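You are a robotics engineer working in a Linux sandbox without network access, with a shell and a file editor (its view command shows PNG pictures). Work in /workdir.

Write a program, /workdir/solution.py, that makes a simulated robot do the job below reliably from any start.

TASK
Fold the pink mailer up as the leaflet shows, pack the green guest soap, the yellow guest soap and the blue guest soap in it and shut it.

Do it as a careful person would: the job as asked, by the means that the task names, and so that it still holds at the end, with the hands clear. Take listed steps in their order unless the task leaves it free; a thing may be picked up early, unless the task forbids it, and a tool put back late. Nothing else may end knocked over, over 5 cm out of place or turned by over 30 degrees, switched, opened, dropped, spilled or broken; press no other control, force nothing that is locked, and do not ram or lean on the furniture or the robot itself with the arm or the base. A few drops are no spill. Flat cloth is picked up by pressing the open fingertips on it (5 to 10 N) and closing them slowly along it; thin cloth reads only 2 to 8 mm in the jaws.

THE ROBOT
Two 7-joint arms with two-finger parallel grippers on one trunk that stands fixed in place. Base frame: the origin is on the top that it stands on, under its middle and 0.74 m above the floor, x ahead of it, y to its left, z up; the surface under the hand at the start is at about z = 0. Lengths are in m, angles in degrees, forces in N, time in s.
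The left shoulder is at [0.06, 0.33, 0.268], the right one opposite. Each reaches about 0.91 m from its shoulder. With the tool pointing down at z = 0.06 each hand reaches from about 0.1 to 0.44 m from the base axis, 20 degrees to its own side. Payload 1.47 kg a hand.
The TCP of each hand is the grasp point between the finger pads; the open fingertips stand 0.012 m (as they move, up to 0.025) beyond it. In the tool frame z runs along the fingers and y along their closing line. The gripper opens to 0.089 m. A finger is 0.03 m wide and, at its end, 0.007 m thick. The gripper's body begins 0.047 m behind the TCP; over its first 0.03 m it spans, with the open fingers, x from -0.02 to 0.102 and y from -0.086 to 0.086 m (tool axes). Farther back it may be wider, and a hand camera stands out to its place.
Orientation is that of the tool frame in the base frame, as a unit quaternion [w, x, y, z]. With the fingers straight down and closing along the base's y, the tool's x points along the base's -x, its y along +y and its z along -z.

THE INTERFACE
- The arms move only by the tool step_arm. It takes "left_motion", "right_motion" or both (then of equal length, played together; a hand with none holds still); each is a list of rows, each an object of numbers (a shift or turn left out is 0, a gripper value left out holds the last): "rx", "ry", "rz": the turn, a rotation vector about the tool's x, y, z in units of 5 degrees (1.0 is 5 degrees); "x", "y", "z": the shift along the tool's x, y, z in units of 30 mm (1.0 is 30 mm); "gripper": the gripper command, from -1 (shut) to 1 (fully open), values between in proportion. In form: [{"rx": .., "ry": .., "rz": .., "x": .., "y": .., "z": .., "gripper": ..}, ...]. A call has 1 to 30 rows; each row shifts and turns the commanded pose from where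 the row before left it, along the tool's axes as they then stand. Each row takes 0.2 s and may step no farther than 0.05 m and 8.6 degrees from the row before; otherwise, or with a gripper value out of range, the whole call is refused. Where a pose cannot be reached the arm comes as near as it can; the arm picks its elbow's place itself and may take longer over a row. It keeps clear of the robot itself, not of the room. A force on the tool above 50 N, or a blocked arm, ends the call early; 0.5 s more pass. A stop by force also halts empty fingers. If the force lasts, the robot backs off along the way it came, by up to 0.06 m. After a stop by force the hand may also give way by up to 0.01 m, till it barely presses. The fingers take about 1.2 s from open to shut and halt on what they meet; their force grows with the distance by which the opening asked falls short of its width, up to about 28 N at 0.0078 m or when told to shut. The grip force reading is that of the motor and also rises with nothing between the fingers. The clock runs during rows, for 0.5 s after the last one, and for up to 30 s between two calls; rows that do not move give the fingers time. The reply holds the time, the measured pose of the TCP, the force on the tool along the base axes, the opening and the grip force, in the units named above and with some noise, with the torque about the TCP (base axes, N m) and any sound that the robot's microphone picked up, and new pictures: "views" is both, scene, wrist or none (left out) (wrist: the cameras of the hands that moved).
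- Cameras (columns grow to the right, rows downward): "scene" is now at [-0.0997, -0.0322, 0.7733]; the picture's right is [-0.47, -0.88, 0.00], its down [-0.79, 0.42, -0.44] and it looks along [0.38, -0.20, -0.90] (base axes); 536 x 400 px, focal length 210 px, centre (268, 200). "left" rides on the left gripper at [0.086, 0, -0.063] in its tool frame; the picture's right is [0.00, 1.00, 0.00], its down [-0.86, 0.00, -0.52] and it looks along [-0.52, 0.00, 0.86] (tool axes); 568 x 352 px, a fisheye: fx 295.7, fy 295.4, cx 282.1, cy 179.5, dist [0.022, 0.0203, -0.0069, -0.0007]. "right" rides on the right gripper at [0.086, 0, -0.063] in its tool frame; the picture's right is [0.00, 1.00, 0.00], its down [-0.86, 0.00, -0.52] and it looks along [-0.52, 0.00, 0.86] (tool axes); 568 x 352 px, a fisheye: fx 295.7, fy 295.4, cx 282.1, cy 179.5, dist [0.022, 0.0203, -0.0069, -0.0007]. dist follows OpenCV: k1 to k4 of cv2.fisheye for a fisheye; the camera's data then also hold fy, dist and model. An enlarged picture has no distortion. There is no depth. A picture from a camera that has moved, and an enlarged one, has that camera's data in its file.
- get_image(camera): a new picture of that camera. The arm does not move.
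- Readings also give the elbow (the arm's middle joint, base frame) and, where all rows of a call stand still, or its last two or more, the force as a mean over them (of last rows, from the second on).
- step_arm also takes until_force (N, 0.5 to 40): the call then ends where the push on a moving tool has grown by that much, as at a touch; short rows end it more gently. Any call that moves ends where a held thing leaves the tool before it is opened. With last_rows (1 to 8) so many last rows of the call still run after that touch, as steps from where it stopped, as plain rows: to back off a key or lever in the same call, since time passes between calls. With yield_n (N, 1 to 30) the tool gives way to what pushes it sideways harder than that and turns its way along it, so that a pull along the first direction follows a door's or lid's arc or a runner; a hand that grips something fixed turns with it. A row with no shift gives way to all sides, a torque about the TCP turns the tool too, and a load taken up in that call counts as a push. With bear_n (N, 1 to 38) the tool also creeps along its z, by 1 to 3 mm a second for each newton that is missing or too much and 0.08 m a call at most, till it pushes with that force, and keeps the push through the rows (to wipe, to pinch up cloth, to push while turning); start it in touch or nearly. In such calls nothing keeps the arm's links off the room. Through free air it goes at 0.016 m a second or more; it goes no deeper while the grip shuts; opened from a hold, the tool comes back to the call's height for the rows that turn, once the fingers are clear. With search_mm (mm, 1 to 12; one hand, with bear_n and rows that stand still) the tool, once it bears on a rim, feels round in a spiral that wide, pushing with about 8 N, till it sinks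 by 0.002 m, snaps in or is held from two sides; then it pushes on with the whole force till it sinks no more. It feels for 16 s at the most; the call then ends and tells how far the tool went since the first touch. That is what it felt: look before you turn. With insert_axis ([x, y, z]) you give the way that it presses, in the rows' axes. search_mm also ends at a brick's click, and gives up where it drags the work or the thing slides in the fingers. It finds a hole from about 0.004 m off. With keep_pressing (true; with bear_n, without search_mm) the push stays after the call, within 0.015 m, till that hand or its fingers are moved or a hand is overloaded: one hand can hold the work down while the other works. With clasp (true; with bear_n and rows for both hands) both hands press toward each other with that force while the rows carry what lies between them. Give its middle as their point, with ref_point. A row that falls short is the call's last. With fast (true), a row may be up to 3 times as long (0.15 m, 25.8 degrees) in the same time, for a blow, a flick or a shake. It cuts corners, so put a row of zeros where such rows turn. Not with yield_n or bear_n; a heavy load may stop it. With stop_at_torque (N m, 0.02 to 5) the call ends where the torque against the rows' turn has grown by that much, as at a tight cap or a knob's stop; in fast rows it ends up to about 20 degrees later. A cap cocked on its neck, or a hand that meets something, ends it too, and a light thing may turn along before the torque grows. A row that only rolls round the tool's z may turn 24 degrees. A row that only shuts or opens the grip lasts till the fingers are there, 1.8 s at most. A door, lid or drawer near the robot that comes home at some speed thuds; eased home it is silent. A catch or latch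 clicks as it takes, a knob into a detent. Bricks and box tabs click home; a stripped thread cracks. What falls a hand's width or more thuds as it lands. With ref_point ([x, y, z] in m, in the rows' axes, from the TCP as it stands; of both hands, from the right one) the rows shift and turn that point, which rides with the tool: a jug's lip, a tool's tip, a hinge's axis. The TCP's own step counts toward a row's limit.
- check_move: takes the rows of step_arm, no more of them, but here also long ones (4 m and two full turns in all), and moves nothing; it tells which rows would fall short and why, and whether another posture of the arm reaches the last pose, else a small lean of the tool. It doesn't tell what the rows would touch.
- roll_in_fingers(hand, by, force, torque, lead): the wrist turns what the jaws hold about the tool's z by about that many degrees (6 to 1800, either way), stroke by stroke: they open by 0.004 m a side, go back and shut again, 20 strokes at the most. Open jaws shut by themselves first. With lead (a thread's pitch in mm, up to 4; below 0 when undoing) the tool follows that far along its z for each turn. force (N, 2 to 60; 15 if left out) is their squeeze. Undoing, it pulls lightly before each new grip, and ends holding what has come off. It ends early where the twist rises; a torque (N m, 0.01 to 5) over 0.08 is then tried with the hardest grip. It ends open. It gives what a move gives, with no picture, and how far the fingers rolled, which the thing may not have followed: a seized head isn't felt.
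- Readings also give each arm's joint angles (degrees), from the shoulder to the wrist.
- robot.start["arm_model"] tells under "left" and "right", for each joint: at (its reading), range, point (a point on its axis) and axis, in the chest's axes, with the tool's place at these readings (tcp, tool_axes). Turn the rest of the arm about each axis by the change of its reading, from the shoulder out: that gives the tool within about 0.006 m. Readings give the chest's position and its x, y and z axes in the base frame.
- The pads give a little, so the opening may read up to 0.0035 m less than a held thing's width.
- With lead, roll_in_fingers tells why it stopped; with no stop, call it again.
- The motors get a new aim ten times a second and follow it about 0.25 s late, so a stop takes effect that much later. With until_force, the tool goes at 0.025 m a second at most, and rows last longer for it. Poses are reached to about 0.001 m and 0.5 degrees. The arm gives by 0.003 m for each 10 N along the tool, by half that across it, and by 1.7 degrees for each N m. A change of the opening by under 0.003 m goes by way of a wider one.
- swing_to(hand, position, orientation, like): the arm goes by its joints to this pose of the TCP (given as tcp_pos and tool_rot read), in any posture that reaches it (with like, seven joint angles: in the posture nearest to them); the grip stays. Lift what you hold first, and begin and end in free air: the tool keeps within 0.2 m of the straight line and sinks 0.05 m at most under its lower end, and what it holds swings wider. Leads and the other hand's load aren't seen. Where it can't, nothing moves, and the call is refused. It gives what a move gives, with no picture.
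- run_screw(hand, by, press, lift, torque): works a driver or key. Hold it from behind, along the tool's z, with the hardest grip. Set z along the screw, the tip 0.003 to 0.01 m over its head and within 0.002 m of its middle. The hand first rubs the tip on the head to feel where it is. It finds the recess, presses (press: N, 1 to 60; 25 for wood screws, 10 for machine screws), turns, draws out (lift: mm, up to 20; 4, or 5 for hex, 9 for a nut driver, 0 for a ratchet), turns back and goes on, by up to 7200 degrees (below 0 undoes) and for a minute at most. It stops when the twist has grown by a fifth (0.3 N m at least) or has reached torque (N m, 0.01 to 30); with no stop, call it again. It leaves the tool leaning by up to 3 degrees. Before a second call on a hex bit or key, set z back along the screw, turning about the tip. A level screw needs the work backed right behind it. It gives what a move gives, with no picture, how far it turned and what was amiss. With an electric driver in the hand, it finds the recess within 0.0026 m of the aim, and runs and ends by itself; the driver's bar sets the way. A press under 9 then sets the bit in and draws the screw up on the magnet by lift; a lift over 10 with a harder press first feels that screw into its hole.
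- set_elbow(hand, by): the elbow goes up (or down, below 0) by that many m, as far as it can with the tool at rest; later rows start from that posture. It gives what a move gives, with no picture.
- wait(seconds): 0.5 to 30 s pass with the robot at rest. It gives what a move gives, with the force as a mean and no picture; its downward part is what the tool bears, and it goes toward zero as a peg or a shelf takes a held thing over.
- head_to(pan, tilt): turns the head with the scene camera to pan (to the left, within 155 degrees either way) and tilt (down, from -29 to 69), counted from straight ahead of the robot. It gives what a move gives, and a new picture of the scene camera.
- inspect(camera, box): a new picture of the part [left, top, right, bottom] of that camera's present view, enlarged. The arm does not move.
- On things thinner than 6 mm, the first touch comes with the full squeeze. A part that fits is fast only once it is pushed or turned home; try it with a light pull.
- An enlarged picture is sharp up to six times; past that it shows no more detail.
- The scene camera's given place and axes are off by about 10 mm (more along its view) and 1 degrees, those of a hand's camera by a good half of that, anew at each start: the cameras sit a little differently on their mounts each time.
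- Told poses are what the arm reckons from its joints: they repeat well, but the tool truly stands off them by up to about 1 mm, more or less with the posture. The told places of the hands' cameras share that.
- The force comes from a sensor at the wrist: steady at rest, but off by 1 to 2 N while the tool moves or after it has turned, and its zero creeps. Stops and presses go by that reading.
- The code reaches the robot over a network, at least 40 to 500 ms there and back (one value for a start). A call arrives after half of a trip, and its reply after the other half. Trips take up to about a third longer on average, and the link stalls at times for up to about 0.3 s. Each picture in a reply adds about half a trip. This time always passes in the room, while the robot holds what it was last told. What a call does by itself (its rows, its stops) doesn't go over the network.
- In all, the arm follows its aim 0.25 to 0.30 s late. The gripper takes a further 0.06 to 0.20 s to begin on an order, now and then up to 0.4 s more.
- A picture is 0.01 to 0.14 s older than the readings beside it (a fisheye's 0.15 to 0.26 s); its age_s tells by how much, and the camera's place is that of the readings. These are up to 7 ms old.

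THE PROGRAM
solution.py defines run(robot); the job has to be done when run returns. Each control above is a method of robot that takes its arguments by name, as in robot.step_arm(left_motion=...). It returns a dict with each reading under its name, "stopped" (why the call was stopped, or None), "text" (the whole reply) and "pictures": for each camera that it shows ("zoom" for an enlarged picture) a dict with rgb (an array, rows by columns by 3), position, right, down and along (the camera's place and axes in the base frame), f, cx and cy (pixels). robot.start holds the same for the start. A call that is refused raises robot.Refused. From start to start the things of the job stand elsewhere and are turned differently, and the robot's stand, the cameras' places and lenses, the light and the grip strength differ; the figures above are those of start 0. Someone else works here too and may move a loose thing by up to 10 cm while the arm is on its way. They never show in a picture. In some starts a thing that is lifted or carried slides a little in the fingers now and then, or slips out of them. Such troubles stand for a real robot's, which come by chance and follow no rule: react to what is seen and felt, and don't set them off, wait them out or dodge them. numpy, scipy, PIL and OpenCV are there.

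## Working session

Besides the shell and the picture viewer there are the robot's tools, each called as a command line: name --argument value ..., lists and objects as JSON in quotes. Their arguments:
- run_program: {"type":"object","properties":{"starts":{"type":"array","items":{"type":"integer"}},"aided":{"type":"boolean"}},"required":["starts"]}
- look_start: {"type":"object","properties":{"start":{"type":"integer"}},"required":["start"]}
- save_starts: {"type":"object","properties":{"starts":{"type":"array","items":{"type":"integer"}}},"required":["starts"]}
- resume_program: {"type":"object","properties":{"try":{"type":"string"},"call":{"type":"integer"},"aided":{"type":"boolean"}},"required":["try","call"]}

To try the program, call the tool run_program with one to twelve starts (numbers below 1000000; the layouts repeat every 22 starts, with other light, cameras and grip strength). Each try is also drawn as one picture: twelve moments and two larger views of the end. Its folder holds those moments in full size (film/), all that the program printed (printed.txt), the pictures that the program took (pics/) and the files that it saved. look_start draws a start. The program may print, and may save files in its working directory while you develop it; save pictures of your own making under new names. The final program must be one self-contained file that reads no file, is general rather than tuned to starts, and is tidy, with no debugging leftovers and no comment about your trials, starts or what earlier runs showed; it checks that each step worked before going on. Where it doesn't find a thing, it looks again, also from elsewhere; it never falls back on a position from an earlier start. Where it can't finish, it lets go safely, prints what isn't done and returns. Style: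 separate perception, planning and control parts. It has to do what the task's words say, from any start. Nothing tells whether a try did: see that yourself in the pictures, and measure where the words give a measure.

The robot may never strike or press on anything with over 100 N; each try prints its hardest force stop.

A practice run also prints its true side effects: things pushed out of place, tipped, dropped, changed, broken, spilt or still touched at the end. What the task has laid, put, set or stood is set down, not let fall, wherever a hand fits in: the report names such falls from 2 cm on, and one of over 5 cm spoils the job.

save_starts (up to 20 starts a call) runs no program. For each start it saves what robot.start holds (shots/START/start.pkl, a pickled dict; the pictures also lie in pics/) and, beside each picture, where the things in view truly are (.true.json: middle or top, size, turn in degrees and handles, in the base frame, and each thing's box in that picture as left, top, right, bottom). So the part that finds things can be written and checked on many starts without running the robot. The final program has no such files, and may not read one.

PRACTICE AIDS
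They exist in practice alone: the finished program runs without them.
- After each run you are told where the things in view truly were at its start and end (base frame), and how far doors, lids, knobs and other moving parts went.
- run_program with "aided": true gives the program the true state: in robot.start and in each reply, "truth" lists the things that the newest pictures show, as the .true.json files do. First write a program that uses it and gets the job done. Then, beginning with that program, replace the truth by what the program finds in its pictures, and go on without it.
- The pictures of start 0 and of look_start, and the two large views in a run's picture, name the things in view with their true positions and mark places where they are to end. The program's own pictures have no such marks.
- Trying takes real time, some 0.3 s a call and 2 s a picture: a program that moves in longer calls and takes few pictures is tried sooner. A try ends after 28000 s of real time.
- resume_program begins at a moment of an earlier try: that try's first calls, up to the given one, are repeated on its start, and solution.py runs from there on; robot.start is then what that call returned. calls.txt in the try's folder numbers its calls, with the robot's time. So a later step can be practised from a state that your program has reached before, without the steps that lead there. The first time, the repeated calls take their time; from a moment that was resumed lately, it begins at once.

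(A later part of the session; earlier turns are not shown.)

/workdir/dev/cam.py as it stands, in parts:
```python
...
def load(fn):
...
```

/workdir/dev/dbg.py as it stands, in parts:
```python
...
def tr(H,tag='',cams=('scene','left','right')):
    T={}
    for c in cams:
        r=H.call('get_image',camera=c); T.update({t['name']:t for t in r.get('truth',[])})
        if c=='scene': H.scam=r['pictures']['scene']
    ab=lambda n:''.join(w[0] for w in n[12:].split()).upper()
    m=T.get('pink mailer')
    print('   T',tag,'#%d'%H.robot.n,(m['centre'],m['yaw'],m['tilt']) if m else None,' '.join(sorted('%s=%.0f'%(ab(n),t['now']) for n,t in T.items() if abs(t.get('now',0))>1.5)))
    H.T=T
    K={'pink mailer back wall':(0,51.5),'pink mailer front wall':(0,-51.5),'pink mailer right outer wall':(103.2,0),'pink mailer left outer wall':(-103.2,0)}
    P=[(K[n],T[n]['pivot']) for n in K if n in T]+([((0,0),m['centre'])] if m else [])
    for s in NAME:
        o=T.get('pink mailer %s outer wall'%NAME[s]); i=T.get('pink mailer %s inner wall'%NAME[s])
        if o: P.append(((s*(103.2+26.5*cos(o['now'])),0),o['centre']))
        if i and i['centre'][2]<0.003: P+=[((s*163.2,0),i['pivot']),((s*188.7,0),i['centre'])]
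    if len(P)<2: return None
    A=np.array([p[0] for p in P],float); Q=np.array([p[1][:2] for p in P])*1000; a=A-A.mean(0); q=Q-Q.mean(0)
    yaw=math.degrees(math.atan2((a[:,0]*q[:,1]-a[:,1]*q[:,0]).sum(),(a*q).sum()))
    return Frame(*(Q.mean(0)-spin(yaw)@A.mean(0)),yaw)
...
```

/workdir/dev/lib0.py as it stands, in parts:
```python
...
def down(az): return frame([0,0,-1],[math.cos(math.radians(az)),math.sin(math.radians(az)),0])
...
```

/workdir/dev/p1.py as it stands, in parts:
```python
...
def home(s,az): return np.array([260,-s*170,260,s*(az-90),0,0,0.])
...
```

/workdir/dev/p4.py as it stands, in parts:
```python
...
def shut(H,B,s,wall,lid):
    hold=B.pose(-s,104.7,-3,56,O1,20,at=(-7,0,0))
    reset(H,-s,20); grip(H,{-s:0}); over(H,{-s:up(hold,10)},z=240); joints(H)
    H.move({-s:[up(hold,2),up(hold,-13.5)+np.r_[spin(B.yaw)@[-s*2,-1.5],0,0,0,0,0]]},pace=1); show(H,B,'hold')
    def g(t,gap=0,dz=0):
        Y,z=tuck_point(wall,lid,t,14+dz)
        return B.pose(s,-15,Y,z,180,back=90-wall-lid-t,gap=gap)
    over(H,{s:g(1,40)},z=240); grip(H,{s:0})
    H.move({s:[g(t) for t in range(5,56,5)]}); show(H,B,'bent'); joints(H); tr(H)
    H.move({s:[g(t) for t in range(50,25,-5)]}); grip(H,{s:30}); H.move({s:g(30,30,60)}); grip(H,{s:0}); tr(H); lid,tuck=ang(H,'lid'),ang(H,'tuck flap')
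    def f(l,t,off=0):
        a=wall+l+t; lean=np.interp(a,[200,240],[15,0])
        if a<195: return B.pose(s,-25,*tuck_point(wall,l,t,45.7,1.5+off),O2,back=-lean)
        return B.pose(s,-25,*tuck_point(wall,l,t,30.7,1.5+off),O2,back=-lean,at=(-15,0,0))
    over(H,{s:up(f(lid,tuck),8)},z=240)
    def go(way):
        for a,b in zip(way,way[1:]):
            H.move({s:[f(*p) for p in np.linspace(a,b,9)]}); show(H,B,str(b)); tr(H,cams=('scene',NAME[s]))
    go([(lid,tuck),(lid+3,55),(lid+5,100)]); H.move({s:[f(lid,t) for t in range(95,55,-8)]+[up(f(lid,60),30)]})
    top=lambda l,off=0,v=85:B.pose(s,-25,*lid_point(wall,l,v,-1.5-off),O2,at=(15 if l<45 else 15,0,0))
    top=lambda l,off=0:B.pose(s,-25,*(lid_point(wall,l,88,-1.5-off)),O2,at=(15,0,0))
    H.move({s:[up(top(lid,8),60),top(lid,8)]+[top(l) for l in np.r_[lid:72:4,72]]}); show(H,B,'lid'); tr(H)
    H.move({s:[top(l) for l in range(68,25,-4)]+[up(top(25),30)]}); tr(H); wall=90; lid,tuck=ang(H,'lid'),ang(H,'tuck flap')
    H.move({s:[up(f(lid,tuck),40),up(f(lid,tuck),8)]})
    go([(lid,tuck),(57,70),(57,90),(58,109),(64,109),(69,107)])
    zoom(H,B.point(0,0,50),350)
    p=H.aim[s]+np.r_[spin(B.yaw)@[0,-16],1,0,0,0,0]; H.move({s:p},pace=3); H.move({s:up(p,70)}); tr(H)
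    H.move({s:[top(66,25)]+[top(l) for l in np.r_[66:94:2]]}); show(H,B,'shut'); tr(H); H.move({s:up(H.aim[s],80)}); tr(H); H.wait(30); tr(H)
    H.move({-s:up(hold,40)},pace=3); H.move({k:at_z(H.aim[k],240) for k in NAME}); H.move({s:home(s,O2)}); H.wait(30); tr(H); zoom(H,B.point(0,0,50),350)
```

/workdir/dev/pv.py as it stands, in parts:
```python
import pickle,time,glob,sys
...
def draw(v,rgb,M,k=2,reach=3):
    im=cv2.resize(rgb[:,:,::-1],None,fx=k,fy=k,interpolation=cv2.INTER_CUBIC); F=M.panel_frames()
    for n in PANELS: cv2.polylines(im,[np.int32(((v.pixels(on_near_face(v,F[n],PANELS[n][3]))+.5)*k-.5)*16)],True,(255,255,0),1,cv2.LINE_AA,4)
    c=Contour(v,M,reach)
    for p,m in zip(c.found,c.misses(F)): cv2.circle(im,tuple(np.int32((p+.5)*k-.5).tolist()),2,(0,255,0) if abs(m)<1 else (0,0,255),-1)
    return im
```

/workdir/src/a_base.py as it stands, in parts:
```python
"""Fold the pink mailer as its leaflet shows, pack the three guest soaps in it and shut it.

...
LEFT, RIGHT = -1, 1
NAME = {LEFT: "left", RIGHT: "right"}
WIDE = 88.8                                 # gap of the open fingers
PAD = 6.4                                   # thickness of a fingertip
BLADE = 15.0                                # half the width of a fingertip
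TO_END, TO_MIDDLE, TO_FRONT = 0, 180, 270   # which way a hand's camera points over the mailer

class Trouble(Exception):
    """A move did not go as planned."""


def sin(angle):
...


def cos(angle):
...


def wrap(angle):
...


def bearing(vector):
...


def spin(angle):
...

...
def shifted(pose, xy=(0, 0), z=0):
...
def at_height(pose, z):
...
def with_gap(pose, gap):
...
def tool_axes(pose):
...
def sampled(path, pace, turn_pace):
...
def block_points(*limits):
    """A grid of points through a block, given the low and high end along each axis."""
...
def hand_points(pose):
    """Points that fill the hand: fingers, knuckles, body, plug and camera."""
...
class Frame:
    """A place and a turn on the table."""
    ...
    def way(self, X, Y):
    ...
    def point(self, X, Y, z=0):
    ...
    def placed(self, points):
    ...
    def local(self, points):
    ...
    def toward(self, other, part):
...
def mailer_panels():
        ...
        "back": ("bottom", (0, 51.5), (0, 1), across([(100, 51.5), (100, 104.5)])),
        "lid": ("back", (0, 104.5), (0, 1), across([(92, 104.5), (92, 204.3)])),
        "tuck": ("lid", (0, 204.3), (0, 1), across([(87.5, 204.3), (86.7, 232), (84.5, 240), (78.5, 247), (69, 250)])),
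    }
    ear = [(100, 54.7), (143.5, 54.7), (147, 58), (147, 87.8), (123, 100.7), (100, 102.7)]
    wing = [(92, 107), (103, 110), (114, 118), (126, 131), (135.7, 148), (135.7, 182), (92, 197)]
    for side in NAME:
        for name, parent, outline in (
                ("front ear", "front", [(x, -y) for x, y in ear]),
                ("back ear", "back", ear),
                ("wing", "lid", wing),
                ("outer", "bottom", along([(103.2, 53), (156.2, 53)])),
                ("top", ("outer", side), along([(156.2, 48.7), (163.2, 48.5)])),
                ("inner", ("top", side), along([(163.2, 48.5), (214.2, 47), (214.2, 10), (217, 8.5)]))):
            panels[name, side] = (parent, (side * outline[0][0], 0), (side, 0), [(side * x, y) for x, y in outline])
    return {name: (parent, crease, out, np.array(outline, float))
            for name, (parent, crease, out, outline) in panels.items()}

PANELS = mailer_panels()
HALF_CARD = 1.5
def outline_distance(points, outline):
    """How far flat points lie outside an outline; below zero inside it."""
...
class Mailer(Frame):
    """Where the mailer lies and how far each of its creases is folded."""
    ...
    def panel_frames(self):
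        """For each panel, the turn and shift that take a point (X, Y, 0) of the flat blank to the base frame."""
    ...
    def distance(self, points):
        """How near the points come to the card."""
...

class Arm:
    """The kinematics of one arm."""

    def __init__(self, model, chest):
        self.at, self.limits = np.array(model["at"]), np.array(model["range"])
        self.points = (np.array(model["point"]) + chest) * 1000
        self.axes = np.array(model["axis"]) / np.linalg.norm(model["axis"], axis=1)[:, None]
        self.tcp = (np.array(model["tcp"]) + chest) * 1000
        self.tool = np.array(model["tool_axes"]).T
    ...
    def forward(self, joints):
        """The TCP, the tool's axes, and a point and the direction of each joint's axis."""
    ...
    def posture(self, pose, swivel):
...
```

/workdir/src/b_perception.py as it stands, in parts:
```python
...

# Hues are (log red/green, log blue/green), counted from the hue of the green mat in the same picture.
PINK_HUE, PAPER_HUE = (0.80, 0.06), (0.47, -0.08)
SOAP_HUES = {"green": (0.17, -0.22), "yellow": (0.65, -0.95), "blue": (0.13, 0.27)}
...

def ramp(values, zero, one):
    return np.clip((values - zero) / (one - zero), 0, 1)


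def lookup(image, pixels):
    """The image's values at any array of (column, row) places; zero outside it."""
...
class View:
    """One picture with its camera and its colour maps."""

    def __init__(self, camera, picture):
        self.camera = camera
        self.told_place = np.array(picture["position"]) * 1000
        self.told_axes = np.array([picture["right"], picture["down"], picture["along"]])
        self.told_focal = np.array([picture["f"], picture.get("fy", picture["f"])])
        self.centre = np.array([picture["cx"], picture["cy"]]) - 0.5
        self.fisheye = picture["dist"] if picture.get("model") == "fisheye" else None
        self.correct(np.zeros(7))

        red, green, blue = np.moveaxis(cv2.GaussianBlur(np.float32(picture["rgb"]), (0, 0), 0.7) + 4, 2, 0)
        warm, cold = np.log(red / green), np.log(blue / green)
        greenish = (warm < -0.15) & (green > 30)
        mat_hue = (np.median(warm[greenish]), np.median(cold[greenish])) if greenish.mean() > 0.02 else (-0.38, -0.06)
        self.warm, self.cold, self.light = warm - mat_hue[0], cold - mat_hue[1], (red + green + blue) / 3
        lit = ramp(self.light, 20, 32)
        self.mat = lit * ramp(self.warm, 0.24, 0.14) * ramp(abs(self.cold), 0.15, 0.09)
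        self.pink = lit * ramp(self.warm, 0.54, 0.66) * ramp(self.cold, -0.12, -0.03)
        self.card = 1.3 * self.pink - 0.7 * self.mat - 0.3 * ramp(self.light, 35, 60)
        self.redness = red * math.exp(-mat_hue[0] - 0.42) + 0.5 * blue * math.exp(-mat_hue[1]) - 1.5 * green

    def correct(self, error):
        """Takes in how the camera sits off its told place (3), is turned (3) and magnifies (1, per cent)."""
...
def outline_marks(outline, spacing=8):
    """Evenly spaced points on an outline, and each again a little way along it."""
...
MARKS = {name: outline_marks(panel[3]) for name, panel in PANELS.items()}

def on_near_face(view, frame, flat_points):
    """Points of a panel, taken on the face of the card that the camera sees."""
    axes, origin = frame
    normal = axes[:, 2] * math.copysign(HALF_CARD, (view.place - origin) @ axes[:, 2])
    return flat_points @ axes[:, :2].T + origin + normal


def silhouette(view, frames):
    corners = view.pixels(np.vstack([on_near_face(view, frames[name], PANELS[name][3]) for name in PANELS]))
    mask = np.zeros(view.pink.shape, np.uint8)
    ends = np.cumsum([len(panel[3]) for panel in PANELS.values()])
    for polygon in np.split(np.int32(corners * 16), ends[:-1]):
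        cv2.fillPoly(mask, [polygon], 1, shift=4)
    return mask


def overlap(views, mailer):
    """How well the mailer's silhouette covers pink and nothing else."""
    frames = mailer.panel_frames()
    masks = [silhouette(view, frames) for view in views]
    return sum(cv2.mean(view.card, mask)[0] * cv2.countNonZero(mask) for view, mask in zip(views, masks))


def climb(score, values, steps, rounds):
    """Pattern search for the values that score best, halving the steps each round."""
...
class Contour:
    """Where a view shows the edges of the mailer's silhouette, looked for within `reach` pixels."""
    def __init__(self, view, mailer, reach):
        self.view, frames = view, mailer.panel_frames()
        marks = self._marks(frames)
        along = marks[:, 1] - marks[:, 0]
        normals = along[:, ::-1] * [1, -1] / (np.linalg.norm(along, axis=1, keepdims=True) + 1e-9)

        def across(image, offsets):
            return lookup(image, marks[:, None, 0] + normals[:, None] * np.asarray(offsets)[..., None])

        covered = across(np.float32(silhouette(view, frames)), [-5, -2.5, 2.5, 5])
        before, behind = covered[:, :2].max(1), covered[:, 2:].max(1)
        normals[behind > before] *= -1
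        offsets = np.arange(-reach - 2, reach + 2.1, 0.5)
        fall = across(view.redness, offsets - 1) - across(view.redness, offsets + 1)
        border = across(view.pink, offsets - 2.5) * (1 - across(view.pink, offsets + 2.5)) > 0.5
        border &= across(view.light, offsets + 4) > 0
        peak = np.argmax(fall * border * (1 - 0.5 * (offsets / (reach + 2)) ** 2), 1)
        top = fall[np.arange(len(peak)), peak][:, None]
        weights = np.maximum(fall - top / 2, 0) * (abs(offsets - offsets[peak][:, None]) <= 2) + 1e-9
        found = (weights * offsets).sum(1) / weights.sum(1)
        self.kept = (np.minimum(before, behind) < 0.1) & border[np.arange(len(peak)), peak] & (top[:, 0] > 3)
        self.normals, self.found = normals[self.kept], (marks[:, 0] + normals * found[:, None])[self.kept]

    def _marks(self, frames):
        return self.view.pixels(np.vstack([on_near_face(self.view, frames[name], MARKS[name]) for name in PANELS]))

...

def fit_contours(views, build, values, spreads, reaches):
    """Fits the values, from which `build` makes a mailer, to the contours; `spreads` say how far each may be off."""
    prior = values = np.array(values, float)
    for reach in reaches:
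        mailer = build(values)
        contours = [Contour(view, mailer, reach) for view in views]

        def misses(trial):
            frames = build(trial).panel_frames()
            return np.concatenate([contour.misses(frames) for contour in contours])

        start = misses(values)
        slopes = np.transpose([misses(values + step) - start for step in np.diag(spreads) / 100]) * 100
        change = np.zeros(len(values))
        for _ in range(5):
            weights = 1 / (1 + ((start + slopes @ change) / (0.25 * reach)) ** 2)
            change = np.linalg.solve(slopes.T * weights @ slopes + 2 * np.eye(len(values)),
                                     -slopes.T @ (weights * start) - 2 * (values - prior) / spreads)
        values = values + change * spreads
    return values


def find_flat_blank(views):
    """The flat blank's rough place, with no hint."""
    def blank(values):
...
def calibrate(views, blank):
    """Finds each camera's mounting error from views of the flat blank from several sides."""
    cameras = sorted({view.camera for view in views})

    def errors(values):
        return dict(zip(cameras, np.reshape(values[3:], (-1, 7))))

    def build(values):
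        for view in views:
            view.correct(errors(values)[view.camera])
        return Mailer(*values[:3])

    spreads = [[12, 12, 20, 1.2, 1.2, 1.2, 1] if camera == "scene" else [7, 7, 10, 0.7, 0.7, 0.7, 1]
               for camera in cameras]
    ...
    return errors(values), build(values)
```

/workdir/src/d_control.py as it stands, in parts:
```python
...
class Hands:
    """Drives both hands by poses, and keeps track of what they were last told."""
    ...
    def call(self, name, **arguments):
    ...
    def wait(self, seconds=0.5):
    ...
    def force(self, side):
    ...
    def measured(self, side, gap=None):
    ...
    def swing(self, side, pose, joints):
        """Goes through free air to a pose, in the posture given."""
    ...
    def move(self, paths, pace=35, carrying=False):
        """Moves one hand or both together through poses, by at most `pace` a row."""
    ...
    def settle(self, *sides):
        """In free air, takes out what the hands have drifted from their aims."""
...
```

View /tmp/m.png

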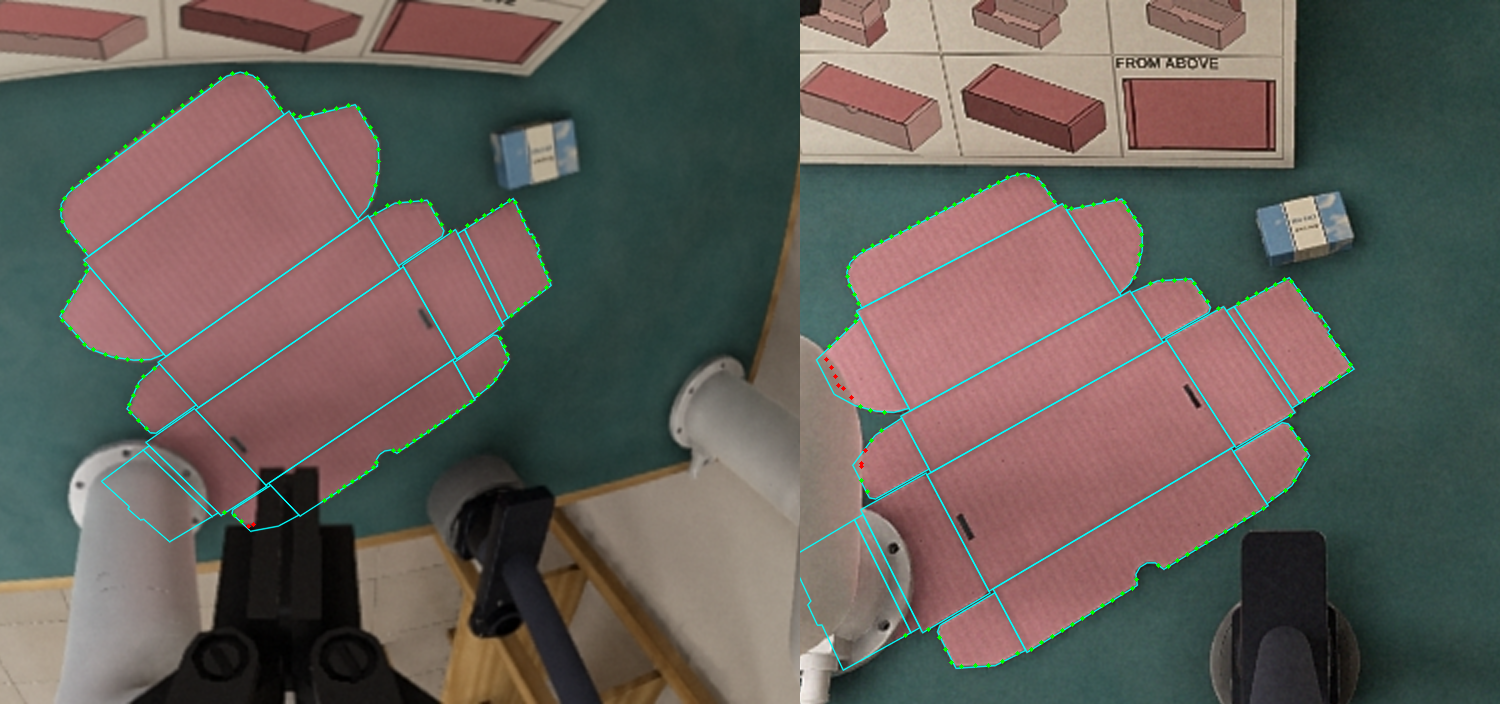

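```bash
cd /workdir && python3 - <<'EOF'
import re
s=open('src/b_perception.py').read()
a=s.index('def on_near_face'); b=s.index('def overlap')
s=s[:a]+'''def silhouette(view, frames):
    corners = [PANELS[name][3] @ axes[:, :2].T + origin for name, (axes, origin) in frames.items()]
    pixels = np.int32(view.pixels(np.vstack(corners)) * 16)
    mask = np.zeros(view.pink.shape, np.uint8)
    for polygon in np.split(pixels, np.cumsum(list(map(len, corners)))[:-1]):
        cv2.fillPoly(mask, [polygon], 1, shift=4)
    return mask


'''+s[b:]
s=s.replace('''        self.view, frames = view, mailer.panel_frames()
        marks = self._marks(frames)
''','''        self.view, frames = view, mailer.panel_frames()
        marks = self._marks(frames, 0)
''')
s=s.replace('''        normals[behind > before] *= -1
''','''        normals[behind > before] *= -1
        self.faces = FACE*np.sign(((self._marks(frames, 1) - marks)[:, 0] * normals).sum(1))[:, None, None]
''')
a=s.index('    def _marks'); b=s.index('def fit_contours')
s=s[:a]+'''    def _marks(self, frames, faces):
        """The pixels of the marks on the card's inner (1) or outer (-1) face."""
        points = np.vstack([MARKS[name] @ axes[:, :2].T + origin for name, (axes, origin) in frames.items()])
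        inward = np.repeat([axes[:, 2] for axes, _ in frames.values()], list(map(len, MARKS.values())), 0)
        return self.view.pixels(points + HALF_CARD * faces * inward[:, None])

    def misses(self, frames):
        return ((self._marks(frames, self.faces)[self.kept, 0] - self.found) * self.normals).sum(1)


'''+s[b:]
open('src/b_perception.py','w').write(s)
s=open('dev/pv.py').read().replace('on_near_face(v,F[n],PANELS[n][3])','PANELS[n][3]@F[n][0][:,:2].T+F[n][1]'); open('dev/pv.py','w').write(s)
EOF
cat > /tmp/t.py <<'EOF'
exec(open('dev/pv.py').read())
src=open('src/b_perception.py').read()
for FACE,cen,fs in ((1,.5,1),(1,.5,.01),(1,0,.01),(0.5,.5,.01)):
  exec(src.replace(']) - 0.5',']) - %g'%cen).replace(', 1] if',', %g] if'%fs).replace('0.7, 1]','0.7, %g]'%fs)); print(FACE,cen,fs)
  for n in (3,9,12,5):
    D=pickle.load(open(f'runs/063_start{n}/survey.pkl','rb')); T={t['name']:t for d in D for t in d[3]}
    D=[d for d in D if d[1]!='scene' or d[0]=='zoom']; V=[View(c,p) for t,c,p,_ in D]
    K={'back wall':(0,51.5),'front wall':(0,-51.5),'right outer wall':(103.2,0),'left outer wall':(-103.2,0),'lid':(0,104.5),'tuck flap':(0,204.3)}
    M=Mailer(*np.array(T['pink mailer']['centre'][:2])*1000+5,T['pink mailer']['yaw']); E,M=calibrate(V,M)
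    err=np.mean([M.point(*p)[:2]-np.array(T['pink mailer '+k]['pivot'][:2])*1000 for k,p in K.items() if 'pink mailer '+k in T],0)
    m=np.concatenate([Contour(v,M,3).misses(M.panel_frames()) for v in V])
    print('  ',n,err,np.array([e[6] for e in E.values()]),'%.3f %.3f'%(np.median(m),np.median(abs(m))))
EOF
python3 /tmp/t.py
```

```text
1 0.5 1
   3 [-0.17  0.2 ] [ 0.27 -0.11 -0.08] 0.009 0.196
   9 [0.81 0.15] [-0.83 -0.19 -0.06] -0.016 0.195
   12 [ 1.23 -0.5 ] [-0.57 -0.39  0.13] -0.004 0.185
   5 [ 0.51 -0.52] [ 0.68 -0.24 -0.01] -0.006 0.153
1 0.5 0.01
   3 [-0.12  0.17] [ 0. -0. -0.] 0.011 0.204
   9 [0.86 0.19] [-0. -0. -0.] -0.003 0.209
   12 [ 1.24 -0.43] [-0. -0.  0.] 0.006 0.197
   5 [ 0.5  -0.37] [ 0. -0. -0.] -0.009 0.160
1 0 0.01
   3 [-0.12  0.23] [ 0. -0. -0.] 0.016 0.216
   9 [0.87 0.23] [-0. -0. -0.] -0.010 0.208
   12 [ 1.26 -0.4 ] [-0. -0.  0.] 0.004 0.196
   5 [ 0.52 -0.38] [ 0. -0. -0.] -0.004 0.165
0.5 0.5 0.01
   3 [ 0.08 -0.02] [ 0.  0. -0.] -0.022 0.204
   9 [ 0.95 -0.06] [-0.  0. -0.] -0.061 0.197
   12 [ 1.33 -0.65] [-0.  0.  0.] -0.063 0.187
   5 [ 0.79 -0.22] [ 0. -0.  0.] -0.068 0.184
```

```bash
cd /workdir && sed -i 's/FACE\*np.sign/np.sign/; s/1.2, 1.2, 1\] if/1.2, 1.2, 0.5] if/; s/0.7, 0.7, 1\]$/0.7, 0.7, 0.5]/' src/b_perception.py && cat >> dev/pv.py <<'EOF'
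def survey(n):
    D=pickle.load(open(f'/workdir/runs/063_start{n}/survey.pkl','rb')); T={t['name']:t for d in D for t in d[3]}
    V=[View(c,p) for t,c,p,_ in D]
    for v,d in zip(V,D): v.rgb=d[2]['rgb']; v.tag=d[0]
    E,M=calibrate([v for v in V if v.camera!='scene' or v.tag=='zoom'],Mailer(*np.array(T['pink mailer']['centre'][:2])*1000+5,T['pink mailer']['yaw']))
    for v in V: v.correct(E[v.camera])
    return V,M,T
EOF
cat > /tmp/t.py <<'EOF'
exec(open('dev/pv.py').read())
S={}
for n in (3,9,12,5):
    V,M,T=survey(n)
    for col in SOAP_HUES:
        t=T[col+' guest soap']; F=Frame(*np.array(t['centre'][:2])*1000,t['yaw'])
        for v in V:
            g=lambda P:np.stack([lookup(i,v.pixels(F.placed(np.c_[P,np.full(len(P),20)]))) for i in (v.warm,v.cold,v.light)],1)
            E=g(np.array([(s*x,y) for s in (-1,1) for x in (18,23,28) for y in range(-15,16,5)])); B=g(np.array([(x,y) for x in (-7,-3,0,3,7) for y in range(-15,16,5)]))
            if np.linalg.norm(np.median(E-0,0)[:2]-np.median(B,0)[:2])>.2: S.setdefault(col,[]).append(E); S.setdefault('band',[]).append(B); S.setdefault(col+'med',[]).append(np.median(E,0))
for k,v in S.items(): print(k,len(v),np.percentile(np.vstack(v),[2,15,50,85,98],axis=0).T.round(2).tolist())
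EOF
python3 /tmp/t.py
```

```text
green 21 [[0.0, 0.12, 0.18, 0.31, 0.49], [-0.29, -0.26, -0.2, -0.13, 0.0], [0.0, 108.01, 143.52, 186.84, 242.49]]
band 83 [[0.31, 0.37, 0.42, 0.47, 0.5], [-0.15, -0.11, -0.07, -0.02, 0.06], [9.06, 139.22, 183.28, 234.75, 257.83]]
greenmed 21 [[0.13, 0.15, 0.18, 0.23, 0.24], [-0.27, -0.26, -0.22, -0.17, -0.07], [37.39, 109.96, 134.44, 167.61, 215.93]]
yellow 26 [[0.0, 0.39, 0.51, 0.59, 0.66], [-1.13, -0.9, -0.55, -0.21, 0.04], [0.0, 128.02, 168.76, 205.25, 240.36]]
yellowmed 26 [[0.34, 0.4, 0.5, 0.59, 0.62], [-0.92, -0.86, -0.58, -0.3, -0.22], [66.0, 124.21, 170.98, 201.97, 224.44]]
blue 36 [[0.09, 0.13, 0.2, 0.33, 0.39], [0.0, 0.06, 0.14, 0.19, 0.21], [40.04, 97.49, 121.17, 162.93, 214.23]]
bluemed 36 [[0.13, 0.15, 0.2, 0.23, 0.27], [0.11, 0.12, 0.14, 0.17, 0.18], [89.0, 101.0, 120.41, 164.48, 186.82]]
```

```bash
cd /workdir && python3 - <<'EOF'
s=open('src/b_perception.py').read()
a=s.index('# Hues are'); b=s.index('def ramp')
s=s[:a]+s[b:]
s=s.replace('''        self.warm, self.cold, self.light = warm - mat_hue[0], cold - mat_hue[1], (red + green + blue) / 3
        lit = ramp(self.light, 20, 32)
        self.mat = lit * ramp(self.warm, 0.24, 0.14) * ramp(abs(self.cold), 0.15, 0.09)
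        self.pink = lit * ramp(self.warm, 0.54, 0.66) * ramp(self.cold, -0.12, -0.03)
''','''        warm, cold, self.light = warm - mat_hue[0], cold - mat_hue[1], (red + green + blue) / 3
        lit, bright = ramp(self.light, 20, 32), ramp(self.light, 40, 60)
        self.mat = lit * ramp(warm, 0.24, 0.14) * ramp(abs(cold), 0.15, 0.09)
        self.pink = lit * ramp(warm, 0.54, 0.66) * ramp(cold, -0.12, -0.03)
        self.paper = bright * ramp(abs(warm - 0.43), 0.18, 0.11) * ramp(abs(cold + 0.07), 0.16, 0.09)
        self.wrapper = {
            "green": bright * ramp(cold, -0.07, -0.15) * ramp(abs(warm - 0.2), 0.2, 0.12),
            "yellow": bright * ramp(cold, -0.17, -0.3) * ramp(warm, 0.26, 0.36),
            "blue": bright * ramp(cold, 0.03, 0.1) * ramp(abs(warm - 0.22), 0.2, 0.12)}
''').replace('"""One picture with its camera and its colour maps."""','"""One picture with its camera, and maps of its colours; hues count from that of the green mat."""')
s+='''

def find_soap(views, colour, spots):
    """The soap of that colour near one of the spots, by its two coloured ends and the paper band between them."""
    length, width, height = SOAP_SIZE
    top = np.array([[(x, y, height) for x in xs for y in np.linspace(-20, 20, 7)]
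                    for xs in ((-32, -26, -20, -15), (15, 20, 26, 32), (-9, -3, 3, 9))])
    rim = outline_marks(np.array([(1, 1), (1, -1), (-1, -1), (-1, 1)]) * [length / 2 + 3, width / 2 + 3])[:, 0]
    around = np.array([[(*mark, z) for mark in rim] for z in (0, height)])
    best = (0.45, None)
    for view in views:
        wrapper = view.wrapper[colour]
        either = np.minimum(wrapper + view.paper, 1)

        def score(values):
            on, off = (view.pixels(Frame(*values).placed(points)) for points in (top, around))
            parts = [*lookup(wrapper, on[:2]).mean(1), lookup(view.paper, on[2]).mean()]
            return (min(parts) + np.mean(parts) + lookup(either, on).mean()) / 3 - lookup(either, off).min(0).mean() / 2

        pixels = view.pixels(np.column_stack([spots, np.full(len(spots), height)]))
        blur = 12 * view.focal[0] / view.place[2]
        likely = lookup(cv2.GaussianBlur(wrapper, (0, 0), blur) * cv2.GaussianBlur(view.paper, (0, 0), blur), pixels)
        for _ in range(4):
            if likely.max() < 0.05:
                break
            spot = spots[likely.argmax()]
            likely[np.linalg.norm(spots - spot, axis=1) < 50] = 0
            value, found = climb(score, max(([*spot, yaw] for yaw in range(0, 180, 15)), key=score), [4, 4, 8], 4)
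            if value > best[0]:
                best = value, Frame(*found)
    return best[1]


class Table:
    """A map of the table from above: where the mat is bare, and how high unknown things on it may stand."""

    CELL, CORNER, SHAPE = 4, np.array([-400, -1000]), (280, 500)
    CELLS = CORNER + CELL * np.moveaxis(np.indices(SHAPE), 0, -1)

    def __init__(self, views, blank, soaps):
        points = np.dstack([self.CELLS, np.zeros(self.SHAPE)])
        bare = np.any([ndimage.binary_opening(lookup(view.mat, view.pixels(points)) > 0.5) for view in views], 0)
        points = points.reshape(-1, 3)
        own = np.min([blank.distance(points) - 8] + [soap_distance(soap, points) - 25 for soap in soaps], 0) < 0
        patches, count = ndimage.label(ndimage.binary_opening(bare | own.reshape(self.SHAPE), iterations=2))
        bare = patches == 1 + np.argmax(np.bincount(patches.ravel(), minlength=2)[1:])
        self.outline = cv2.boxPoints(cv2.minAreaRect(np.float32(self.CELLS[bare])))
        self.inset = -outline_distance(points, self.outline).reshape(self.SHAPE)
        posts = np.min([np.linalg.norm(self.CELLS - post, axis=2) for post in POSTS], 0) < 100
        things = ndimage.binary_opening(~bare & ~posts & (self.inset > 25), iterations=2)
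        self.to_thing = self.CELL * (ndimage.distance_transform_edt(~things) - ndimage.distance_transform_edt(things))

    def at(self, layer, points):
        cells = (np.asarray(points)[..., :2].reshape(-1, 2) - self.CORNER) / self.CELL
        return ndimage.map_coordinates(layer, cells.T, order=1, mode="nearest")
'''
open('src/b_perception.py','w').write(s)
s=open('src/a_base.py').read()
s=s.replace('''class Arm:''','''def soap_distance(soap, points):
    beyond = abs(soap.local(points) - [0, 0, SOAP_SIZE[2] / 2]) - SOAP_SIZE / 2
    return np.linalg.norm(np.maximum(beyond, 0), axis=-1)


class Arm:''').replace('''

class Trouble''','''POSTS = np.array([(0, 0), (60, 330), (60, -330)])   # the mast and the bases of the arms
SOAPS, SOAP_SIZE = ("green", "yellow", "blue"), np.array([70.0, 45.0, 20.0])


class Trouble''')
open('src/a_base.py','w').write(s)
EOF
cat > /tmp/t.py <<'EOF'
exec(open('dev/pv.py').read())
ims=[]
for n in (3,9,12,5):
    V,M,T=survey(n); t0=time.time(); tb=Table(V,M,[]); spots=tb.CELLS[tb.inset>10]; print(n,round(time.time()-t0,1),tb.outline.round().tolist()); S=[]
    for col in SOAPS:
        t=T[col+' guest soap']; F=Frame(*np.array(t['centre'][:2])*1000,t['yaw']); o=[]; t0=time.time()
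        for v in V[:2]+V[-4:]:
            f=find_soap([v],col,spots); o.append('      -      ' if f is None else '%4.1f,%4.1f,%3.0f'%(*F.local(f.xy),(f.yaw-F.yaw+90)%180-90))
        print('  ',col[0],' | '.join(o),round(time.time()-t0,1)); S.append(F)
    tb=Table(V,M,S); ims.append(np.uint8(np.dstack([(tb.inset>0)*120,np.clip(tb.to_thing,0,100),(tb.to_thing<0)*255]))[::-1,::-1])
cv2.imwrite('/tmp/m.png',np.vstack([np.hstack(ims[:2]),np.hstack(ims[2:])]))
EOF
python3 /tmp/t.py
```

```text
3 2.3 [[-376.0, -456.0], [280.0, -456.0], [280.0, 856.0], [-376.0, 856.0]]
   g       -       | -0.5,-0.1, -2 | -0.7,-1.2, -1 | -1.6, 2.7, -3 | -1.0,-0.2,  3 | -2.3, 1.0, -1 0.2
   y       -       | -0.1, 1.0, -1 |  1.0, 0.6, -1 |  1.3,-2.9,  0 |  0.5,-0.5,  1 |  1.1,-1.4, -1 0.4
   b  0.1, 1.1, -1 |       -       |  1.1,-0.1, -1 |       -       |       -       |       -       0.2
9 2.1 [[-32.0, -508.0], [624.0, -508.0], [624.0, 808.0], [-32.0, 808.0]]
   g -1.1, 1.1,  2 |       -       |  0.0, 9.9,  2 |  3.5,12.0, 10 |       -       |       -       0.2
   y  1.9, 0.9,  0 |       -       |       -       | 10.8,-21.7,  7 |       -       |       -       0.4
   b       -       |  0.2, 1.1,  0 | -1.1, 0.2,  0 | -0.8, 0.6,  1 |       -       |       -       0.3
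12 1.6 [[-32.0, 904.0], [-32.0, -412.0], [628.0, -412.0], [628.0, 904.0]]
   g -0.7, 1.4,  1 |       -       |  1.0, 2.5,  3 |       -       |  0.6, 3.5,  4 |       -       0.1
   y -0.7,-1.7, -2 |       -       | -1.9,-0.9,  0 | -1.6,-2.3,  4 |       -       |       -       0.3
   b       -       |       -       |  1.1, 0.2,  1 |  1.0,-0.2, -1 |       -       |  0.0, 0.0, -1 0.2
5 1.7 [[-373.0, 459.0], [-368.0, -858.0], [287.0, -856.0], [282.0, 462.0]]
   g       -       |  2.1,-0.0,  3 |  0.0, 0.0, -1 |  1.0,-0.3,  0 |       -       |       -       0.1
   y       -       | -0.8, 0.8, -1 | -0.4,-3.0, -5 | -1.1,-0.2, -1 |       -       |       -       0.2
   b       -       |       -       |  0.4, 5.8, -8 |  0.9, 0.7,  1 |  0.9,-0.4, -2 |  1.6,-0.2, -1 0.2
```

View /tmp/m.png

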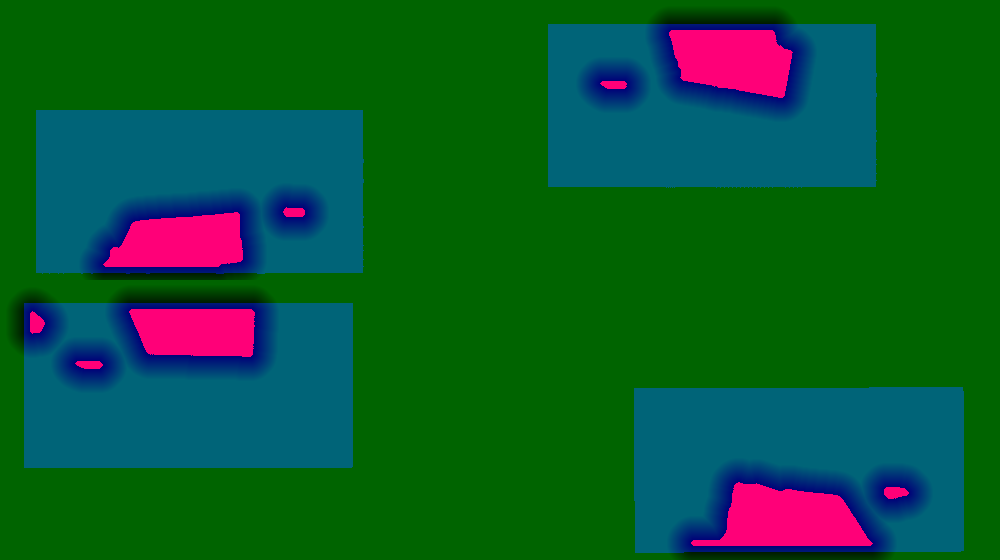

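```bash
cd /workdir && python3 - <<'EOF'
s=open('src/b_perception.py').read()
a=s.index('class Table')
s=s[:a]+'''class Table:
    """A map of the table from above: how far the mat reaches, and where other things stand on it."""

    CELL, CORNER, SHAPE = 4, np.array([-400, -1000]), (280, 500)
    CELLS = CORNER + CELL * np.moveaxis(np.indices(SHAPE), 0, -1)

    def __init__(self, views, blank):
        points = np.dstack([self.CELLS, np.zeros(self.SHAPE)])
        self.bare = np.any([ndimage.binary_opening(lookup(view.mat, view.pixels(points)) > 0.5) for view in views], 0)
        near = np.linalg.norm(self.CELLS - blank.xy, axis=2) < 300
        self.bare[near] |= blank.distance(points[near]) < 8
        patches = ndimage.label(ndimage.binary_opening(self.bare, iterations=2))[0]
        mat = patches == 1 + np.argmax(np.bincount(patches.ravel())[1:])
        outline = cv2.boxPoints(cv2.minAreaRect(np.float32(self.CELLS[mat])))
        self.low, self.high = np.sort(outline, 0)[1:3]
        self.inset = -outline_distance(self.CELLS.reshape(-1, 2), outline).reshape(self.SHAPE)
        self.mark_things([])

    def mark_things(self, soaps):
        """Whatever hides the mat and is not known is a thing; a deep one may rise like the leaning leaflet."""
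        things = ~self.bare & (self.inset > 25)
        for place, radius in [(post, 100) for post in POSTS] + [(soap.xy, 60) for soap in soaps]:
            things &= np.linalg.norm(self.CELLS - place, axis=2) > radius
        things = ndimage.binary_opening(things, np.ones((4, 4)))
        outside, nearest = ndimage.distance_transform_edt(~things, self.CELL, return_indices=True)
        self.to_thing = outside - ndimage.distance_transform_edt(things, self.CELL)
        depth = ndimage.distance_transform_edt(things, (self.CELL, 1000))
        self.height = np.clip(2 * ndimage.maximum_filter(depth, (1, 15)), 65, 280)[tuple(nearest)]

    def at(self, layer, points):
        cells = (np.asarray(points)[..., :2] - self.CORNER) / self.CELL
        return ndimage.map_coordinates(layer, cells.reshape(-1, 2).T, order=1, mode="nearest").reshape(cells.shape[:-1])

    def free_ahead(self, y, half_width):
        """The x at which the first thing stands in a lane straight ahead."""
        x = self.CELLS[..., 0]
        return x[(self.to_thing < 0) & (x > 250) & (abs(self.CELLS[..., 1] - y) <= half_width)].min(initial=1000) - 2


class Scene:
    """All that is known of the things: the table's map, the mailer and the soaps by colour."""

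    def __init__(self, table, mailer):
        self.table, self.mailer, self.soaps = table, mailer, {}

    def room_around(self, points):
        """How near each point comes to the mast, the arms' bases and the strange things on the table."""
        x, y, z = np.moveaxis(points, -1, 0)
        mast, base = np.hypot(x, y), np.hypot(x - POSTS[1, 0], abs(y) - POSTS[1, 1])
        table = self.table
        return np.min([mast - 18, np.maximum(mast - 51, z - 80),
                       np.max([abs(x - 30) - 55, abs(y) - 25, abs(z - 90) - 12], 0),
                       base - 66, np.maximum(base - 115, abs(z - 270) - 80),
                       np.maximum(table.at(table.to_thing, points), (z - table.at(table.height, points)) / 2)], 0)

    def to_soaps(self, points, but=None):
        others = [soap_distance(soap, points) for colour, soap in self.soaps.items() if colour != but]
        return np.min(others + [np.full(points.shape[:-1], 1000)], 0)


class Eyes:
    """Takes the pictures and keeps the scene up to date."""

    def __init__(self, call):
        self.call, self.errors, self.scene = call, {}, None
        self.overview = None

    def _view(self, camera, picture):
        view = View(camera, picture)
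        view.correct(self.errors.get(camera, np.zeros(7)))
        return view

    def picture(self, camera):
        return self._view(camera, self.call("get_image", camera=camera)["pictures"][camera])

    def turn_head(self):
        self.overview = self._view("scene", self.call("head_to", pan=0, tilt=69)["pictures"]["scene"])

    def close_up(self, mailer):
        """The part of the scene camera's view that holds the mailer, enlarged."""
        corners = self.overview.pixels(np.vstack([PANELS[name][3] @ axes[:, :2].T + origin
                                                  for name, (axes, origin) in mailer.panel_frames().items()]))
        size = np.array(self.overview.pink.shape[::-1]) - 1
        half = size / 2 * min(1, ((np.ptp(corners, axis=0) + 0.22 * self.overview.focal) / size).max())
        middle = np.clip((corners.min(0) + corners.max(0)) / 2, half, size - half)
        box = np.int32([middle - half, middle + half]).ravel().tolist()
        return self._view("scene", self.call("inspect", camera="scene", box=box)["pictures"]["zoom"])

    def hand_views(self):
        return [self.picture(NAME[side]) for side in NAME]

    def survey(self, views):
        """From several rounds of views: the cameras' errors, the blank, the soaps and the table's map."""
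        blank = find_flat_blank(views[-3:])
        sharp = [view for view in views if view.camera != "scene"] + [self.close_up(blank)]
        self.errors, blank = calibrate(sharp, blank)
        for view in views:
            view.correct(self.errors[view.camera])
        self.scene = Scene(Table(views, blank), blank)
        self.find_soaps(sharp)
        self.scene.table.mark_things(self.scene.soaps.values())

    def find_soaps(self, views):
        """Looks for every soap all over the table; gives the colours of those not seen."""
        spots = self.scene.table.CELLS[self.scene.table.inset > 0]
        found = {colour: find_soap(views, colour, spots) for colour in SOAPS}
        self.scene.soaps.update({colour: soap for colour, soap in found.items() if soap})
        return [colour for colour, soap in found.items() if not soap]
'''
open('src/b_perception.py','w').write(s)
EOF
cat > src/c_planning.py <<'EOF'


# ======================================================================================================
# Planning: the strokes that fold the card, where to work, and how the arms get there
# ======================================================================================================
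# Card springs back by about two fifths of a fold, so each crease is bent well past where it is to stay.

CRUISE = 250                                # height of the fingertips between jobs, above the standing lid
AHEAD = Frame(0, 0, -90)                    # the mailer is worked on with its lid away from the robot
LOOKOUT = (240, 305, 330, 90, 12, -5)
OUTLOOKS = ((330, 300, 330, 90, -20, 0), (130, 260, 290, 10, 0, 0), (200, 310, 250, 250, 12, 10), LOOKOUT)
SLOTS, SLOT_Y = (-56, 56, 0), 4


def sweep(start, end, step):
    return np.linspace(start, end, 1 + max(1, math.ceil(abs(end - start) / step)))


def card_point(folds, panel, X, Y, inward=0):
    """Where a point of the flat blank gets to in the mailer's frame, and the way its panel faces."""
    axes, origin = Mailer(0, 0, 0, folds).panel_frames()[panel]
    return axes @ [X, Y, inward] + origin, axes[:, 2]


def lid_slope(folds):
    return folds["back"] + folds["lid"]


def tuck_slope(folds):
    return lid_slope(folds) + folds["tuck"]


def lid_chord(folds):
    """The slope of the line from the back crease to the end of the tuck."""
    return bearing(card_point(folds, "tuck", 0, 250)[0][1:] - [51.5, HALF_CARD])


def finger_behind(mailer, side, contact, camera, out=0, back=0):
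    """The pose in which shut fingertips touch a panel's outer face."""
    point, inward = contact
    pose = mailer.pose(side, *point, camera, out, back)
    outward, axes = -np.append(mailer.way(side * inward[0], inward[1]), inward[2]), tool_axes(pose)
    pose[:3] += outward * (BLADE * abs(outward @ axes[:, 0]) + PAD * abs(outward @ axes[:, 1]))
    return pose


def lid_finger(mailer, side, X, radius, slope, drop=0, lean=0):
    """A fingertip behind the lid, placed by its distance and slope from the back crease."""
    return mailer.pose(side, X, 51.5 + radius * cos(slope), radius * sin(slope) - drop, TO_FRONT, back=lean,
                       at=(BLADE + 1, 0, 0))


def loosen_lid(mailer, side, bearing_pose):
    """From a fingertip that bears on the tuck's end, up by friction and down again: that leaves the end raised."""
    _, Y, z = mailer.local(bearing_pose[:3])
    radius = Y - 51.5 - BLADE - 1.5
    slopes = [0.5, 1, 2, 3, *sweep(4, 30, 2), 25, 22, 18, 14]
    return ([lid_finger(mailer, side, 0, radius - 2 * (slope / 24) ** 2, slope, -z) for slope in slopes]
            + [lid_finger(mailer, side, 0, 198, 10), lid_finger(mailer, side, 0, 204, 6)])


def raise_lid(mailer, side):
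    """From under the raised end of the tuck, up to a right angle and back."""
    def finger(radius, slope):
        drop = np.interp(slope, [2.5, 15, 50, 70], [7, 11, 5, 9])
        return lid_finger(mailer, side, 30, radius, slope, drop, min(22, (slope - 2.5) * 2.5))

    return ([finger(204, 2.5), finger(199, 2.5)] + [finger(194, slope) for slope in sweep(2.5, 95, 3.5)]
            + [finger(195, slope) for slope in sweep(85, 50, 9)] + [finger(212, 50), finger(255, 60)])


def stand_lid(mailer, side, top):
    """Pushes the leaning lid forward to the slope `top`."""
    rest = min(lid_chord(mailer.folds), 85)
    return [lid_finger(mailer, side, -30, 200, rest - 6, 10)] + [
        lid_finger(mailer, side, -30, np.interp(slope, [90, 140], [186, 163]), slope) for slope in sweep(rest, top, 5)]


def overfold_back(mailer, side):
    """Lays the lid forward, slides down its back and bends the back wall itself, which spares the lid's crease."""
    return stand_lid(mailer, side, 140) + [lid_finger(mailer, side, -30, radius, slope, -HALF_CARD) for radius, slope in (
        (140, 138), (120, 137), (100, 136), (82, 134), (65, 131), (48, 128), (48, 134), (48, 140), (48, 146), (48, 150))]


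class Edge:
    """The free edge of a flat flap, as the fingers that pry it up meet it."""

    def __init__(self, mailer, side, crease, out, along, length, gap):
        self.upright, self.length = mailer.pose(side, *crease, 0, TO_FRONT, gap=gap), length
        self.depth, self.span = (PAD, 2 * BLADE) if out[0] else (BLADE, gap + 2 * PAD)
        self.out, self.along = (np.append(mailer.way(side * X, Y), 0) for X, Y in (out, along))

    def pose(self, fold, push, corner=1, below=0, twist=5, roll=0, lean=0):
        """One corner of the fingertips, `push` into the edge and `below` it."""
        aside = self.along * corner * self.span / 2
        pose = self.upright.copy()
        pose[3:6] += [twist * np.cross(self.out, self.along)[2], *(self.out * lean - self.along * roll)[:2]]
        out, up = spin(fold) @ [self.length, -HALF_CARD] + spin(-lean) @ [0, -below] + [-push, HALF_CARD]
        turned = tool_axes(pose) @ tool_axes(self.upright).T
        pose[:3] += self.out * out + aside + [0, 0, up] - turned @ (aside - self.out * self.depth)
        return pose

    def pry(self, push, harder, top, rise=7):
        """One corner lifts the edge by friction; the other stays low, takes it over and carries it up."""
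        first, roll = (math.degrees(math.asin(ratio)) for ratio in (rise / self.length, (rise - 0.5) / self.span))
        path = [self.pose(first * k, push + harder * min(1, 2 * k), roll=roll * k) for k in np.linspace(0.1, 1, 7)]
        push += harder
        path += [self.pose(first, push, twist=twist, roll=roll) for twist in (2, 0)]
        return path + [self.pose(first + (top - first) * k, push * np.interp(k, [0.4, 1], [1, 0.6]), -1, rise - 0.5, -3,
                                 roll * max(0, 1 - 2 * k), 8 * min(1, 2.5 * k)) for k in np.linspace(0, 1, 16) ** 1.15]

    def follow(self, folds, pushes):
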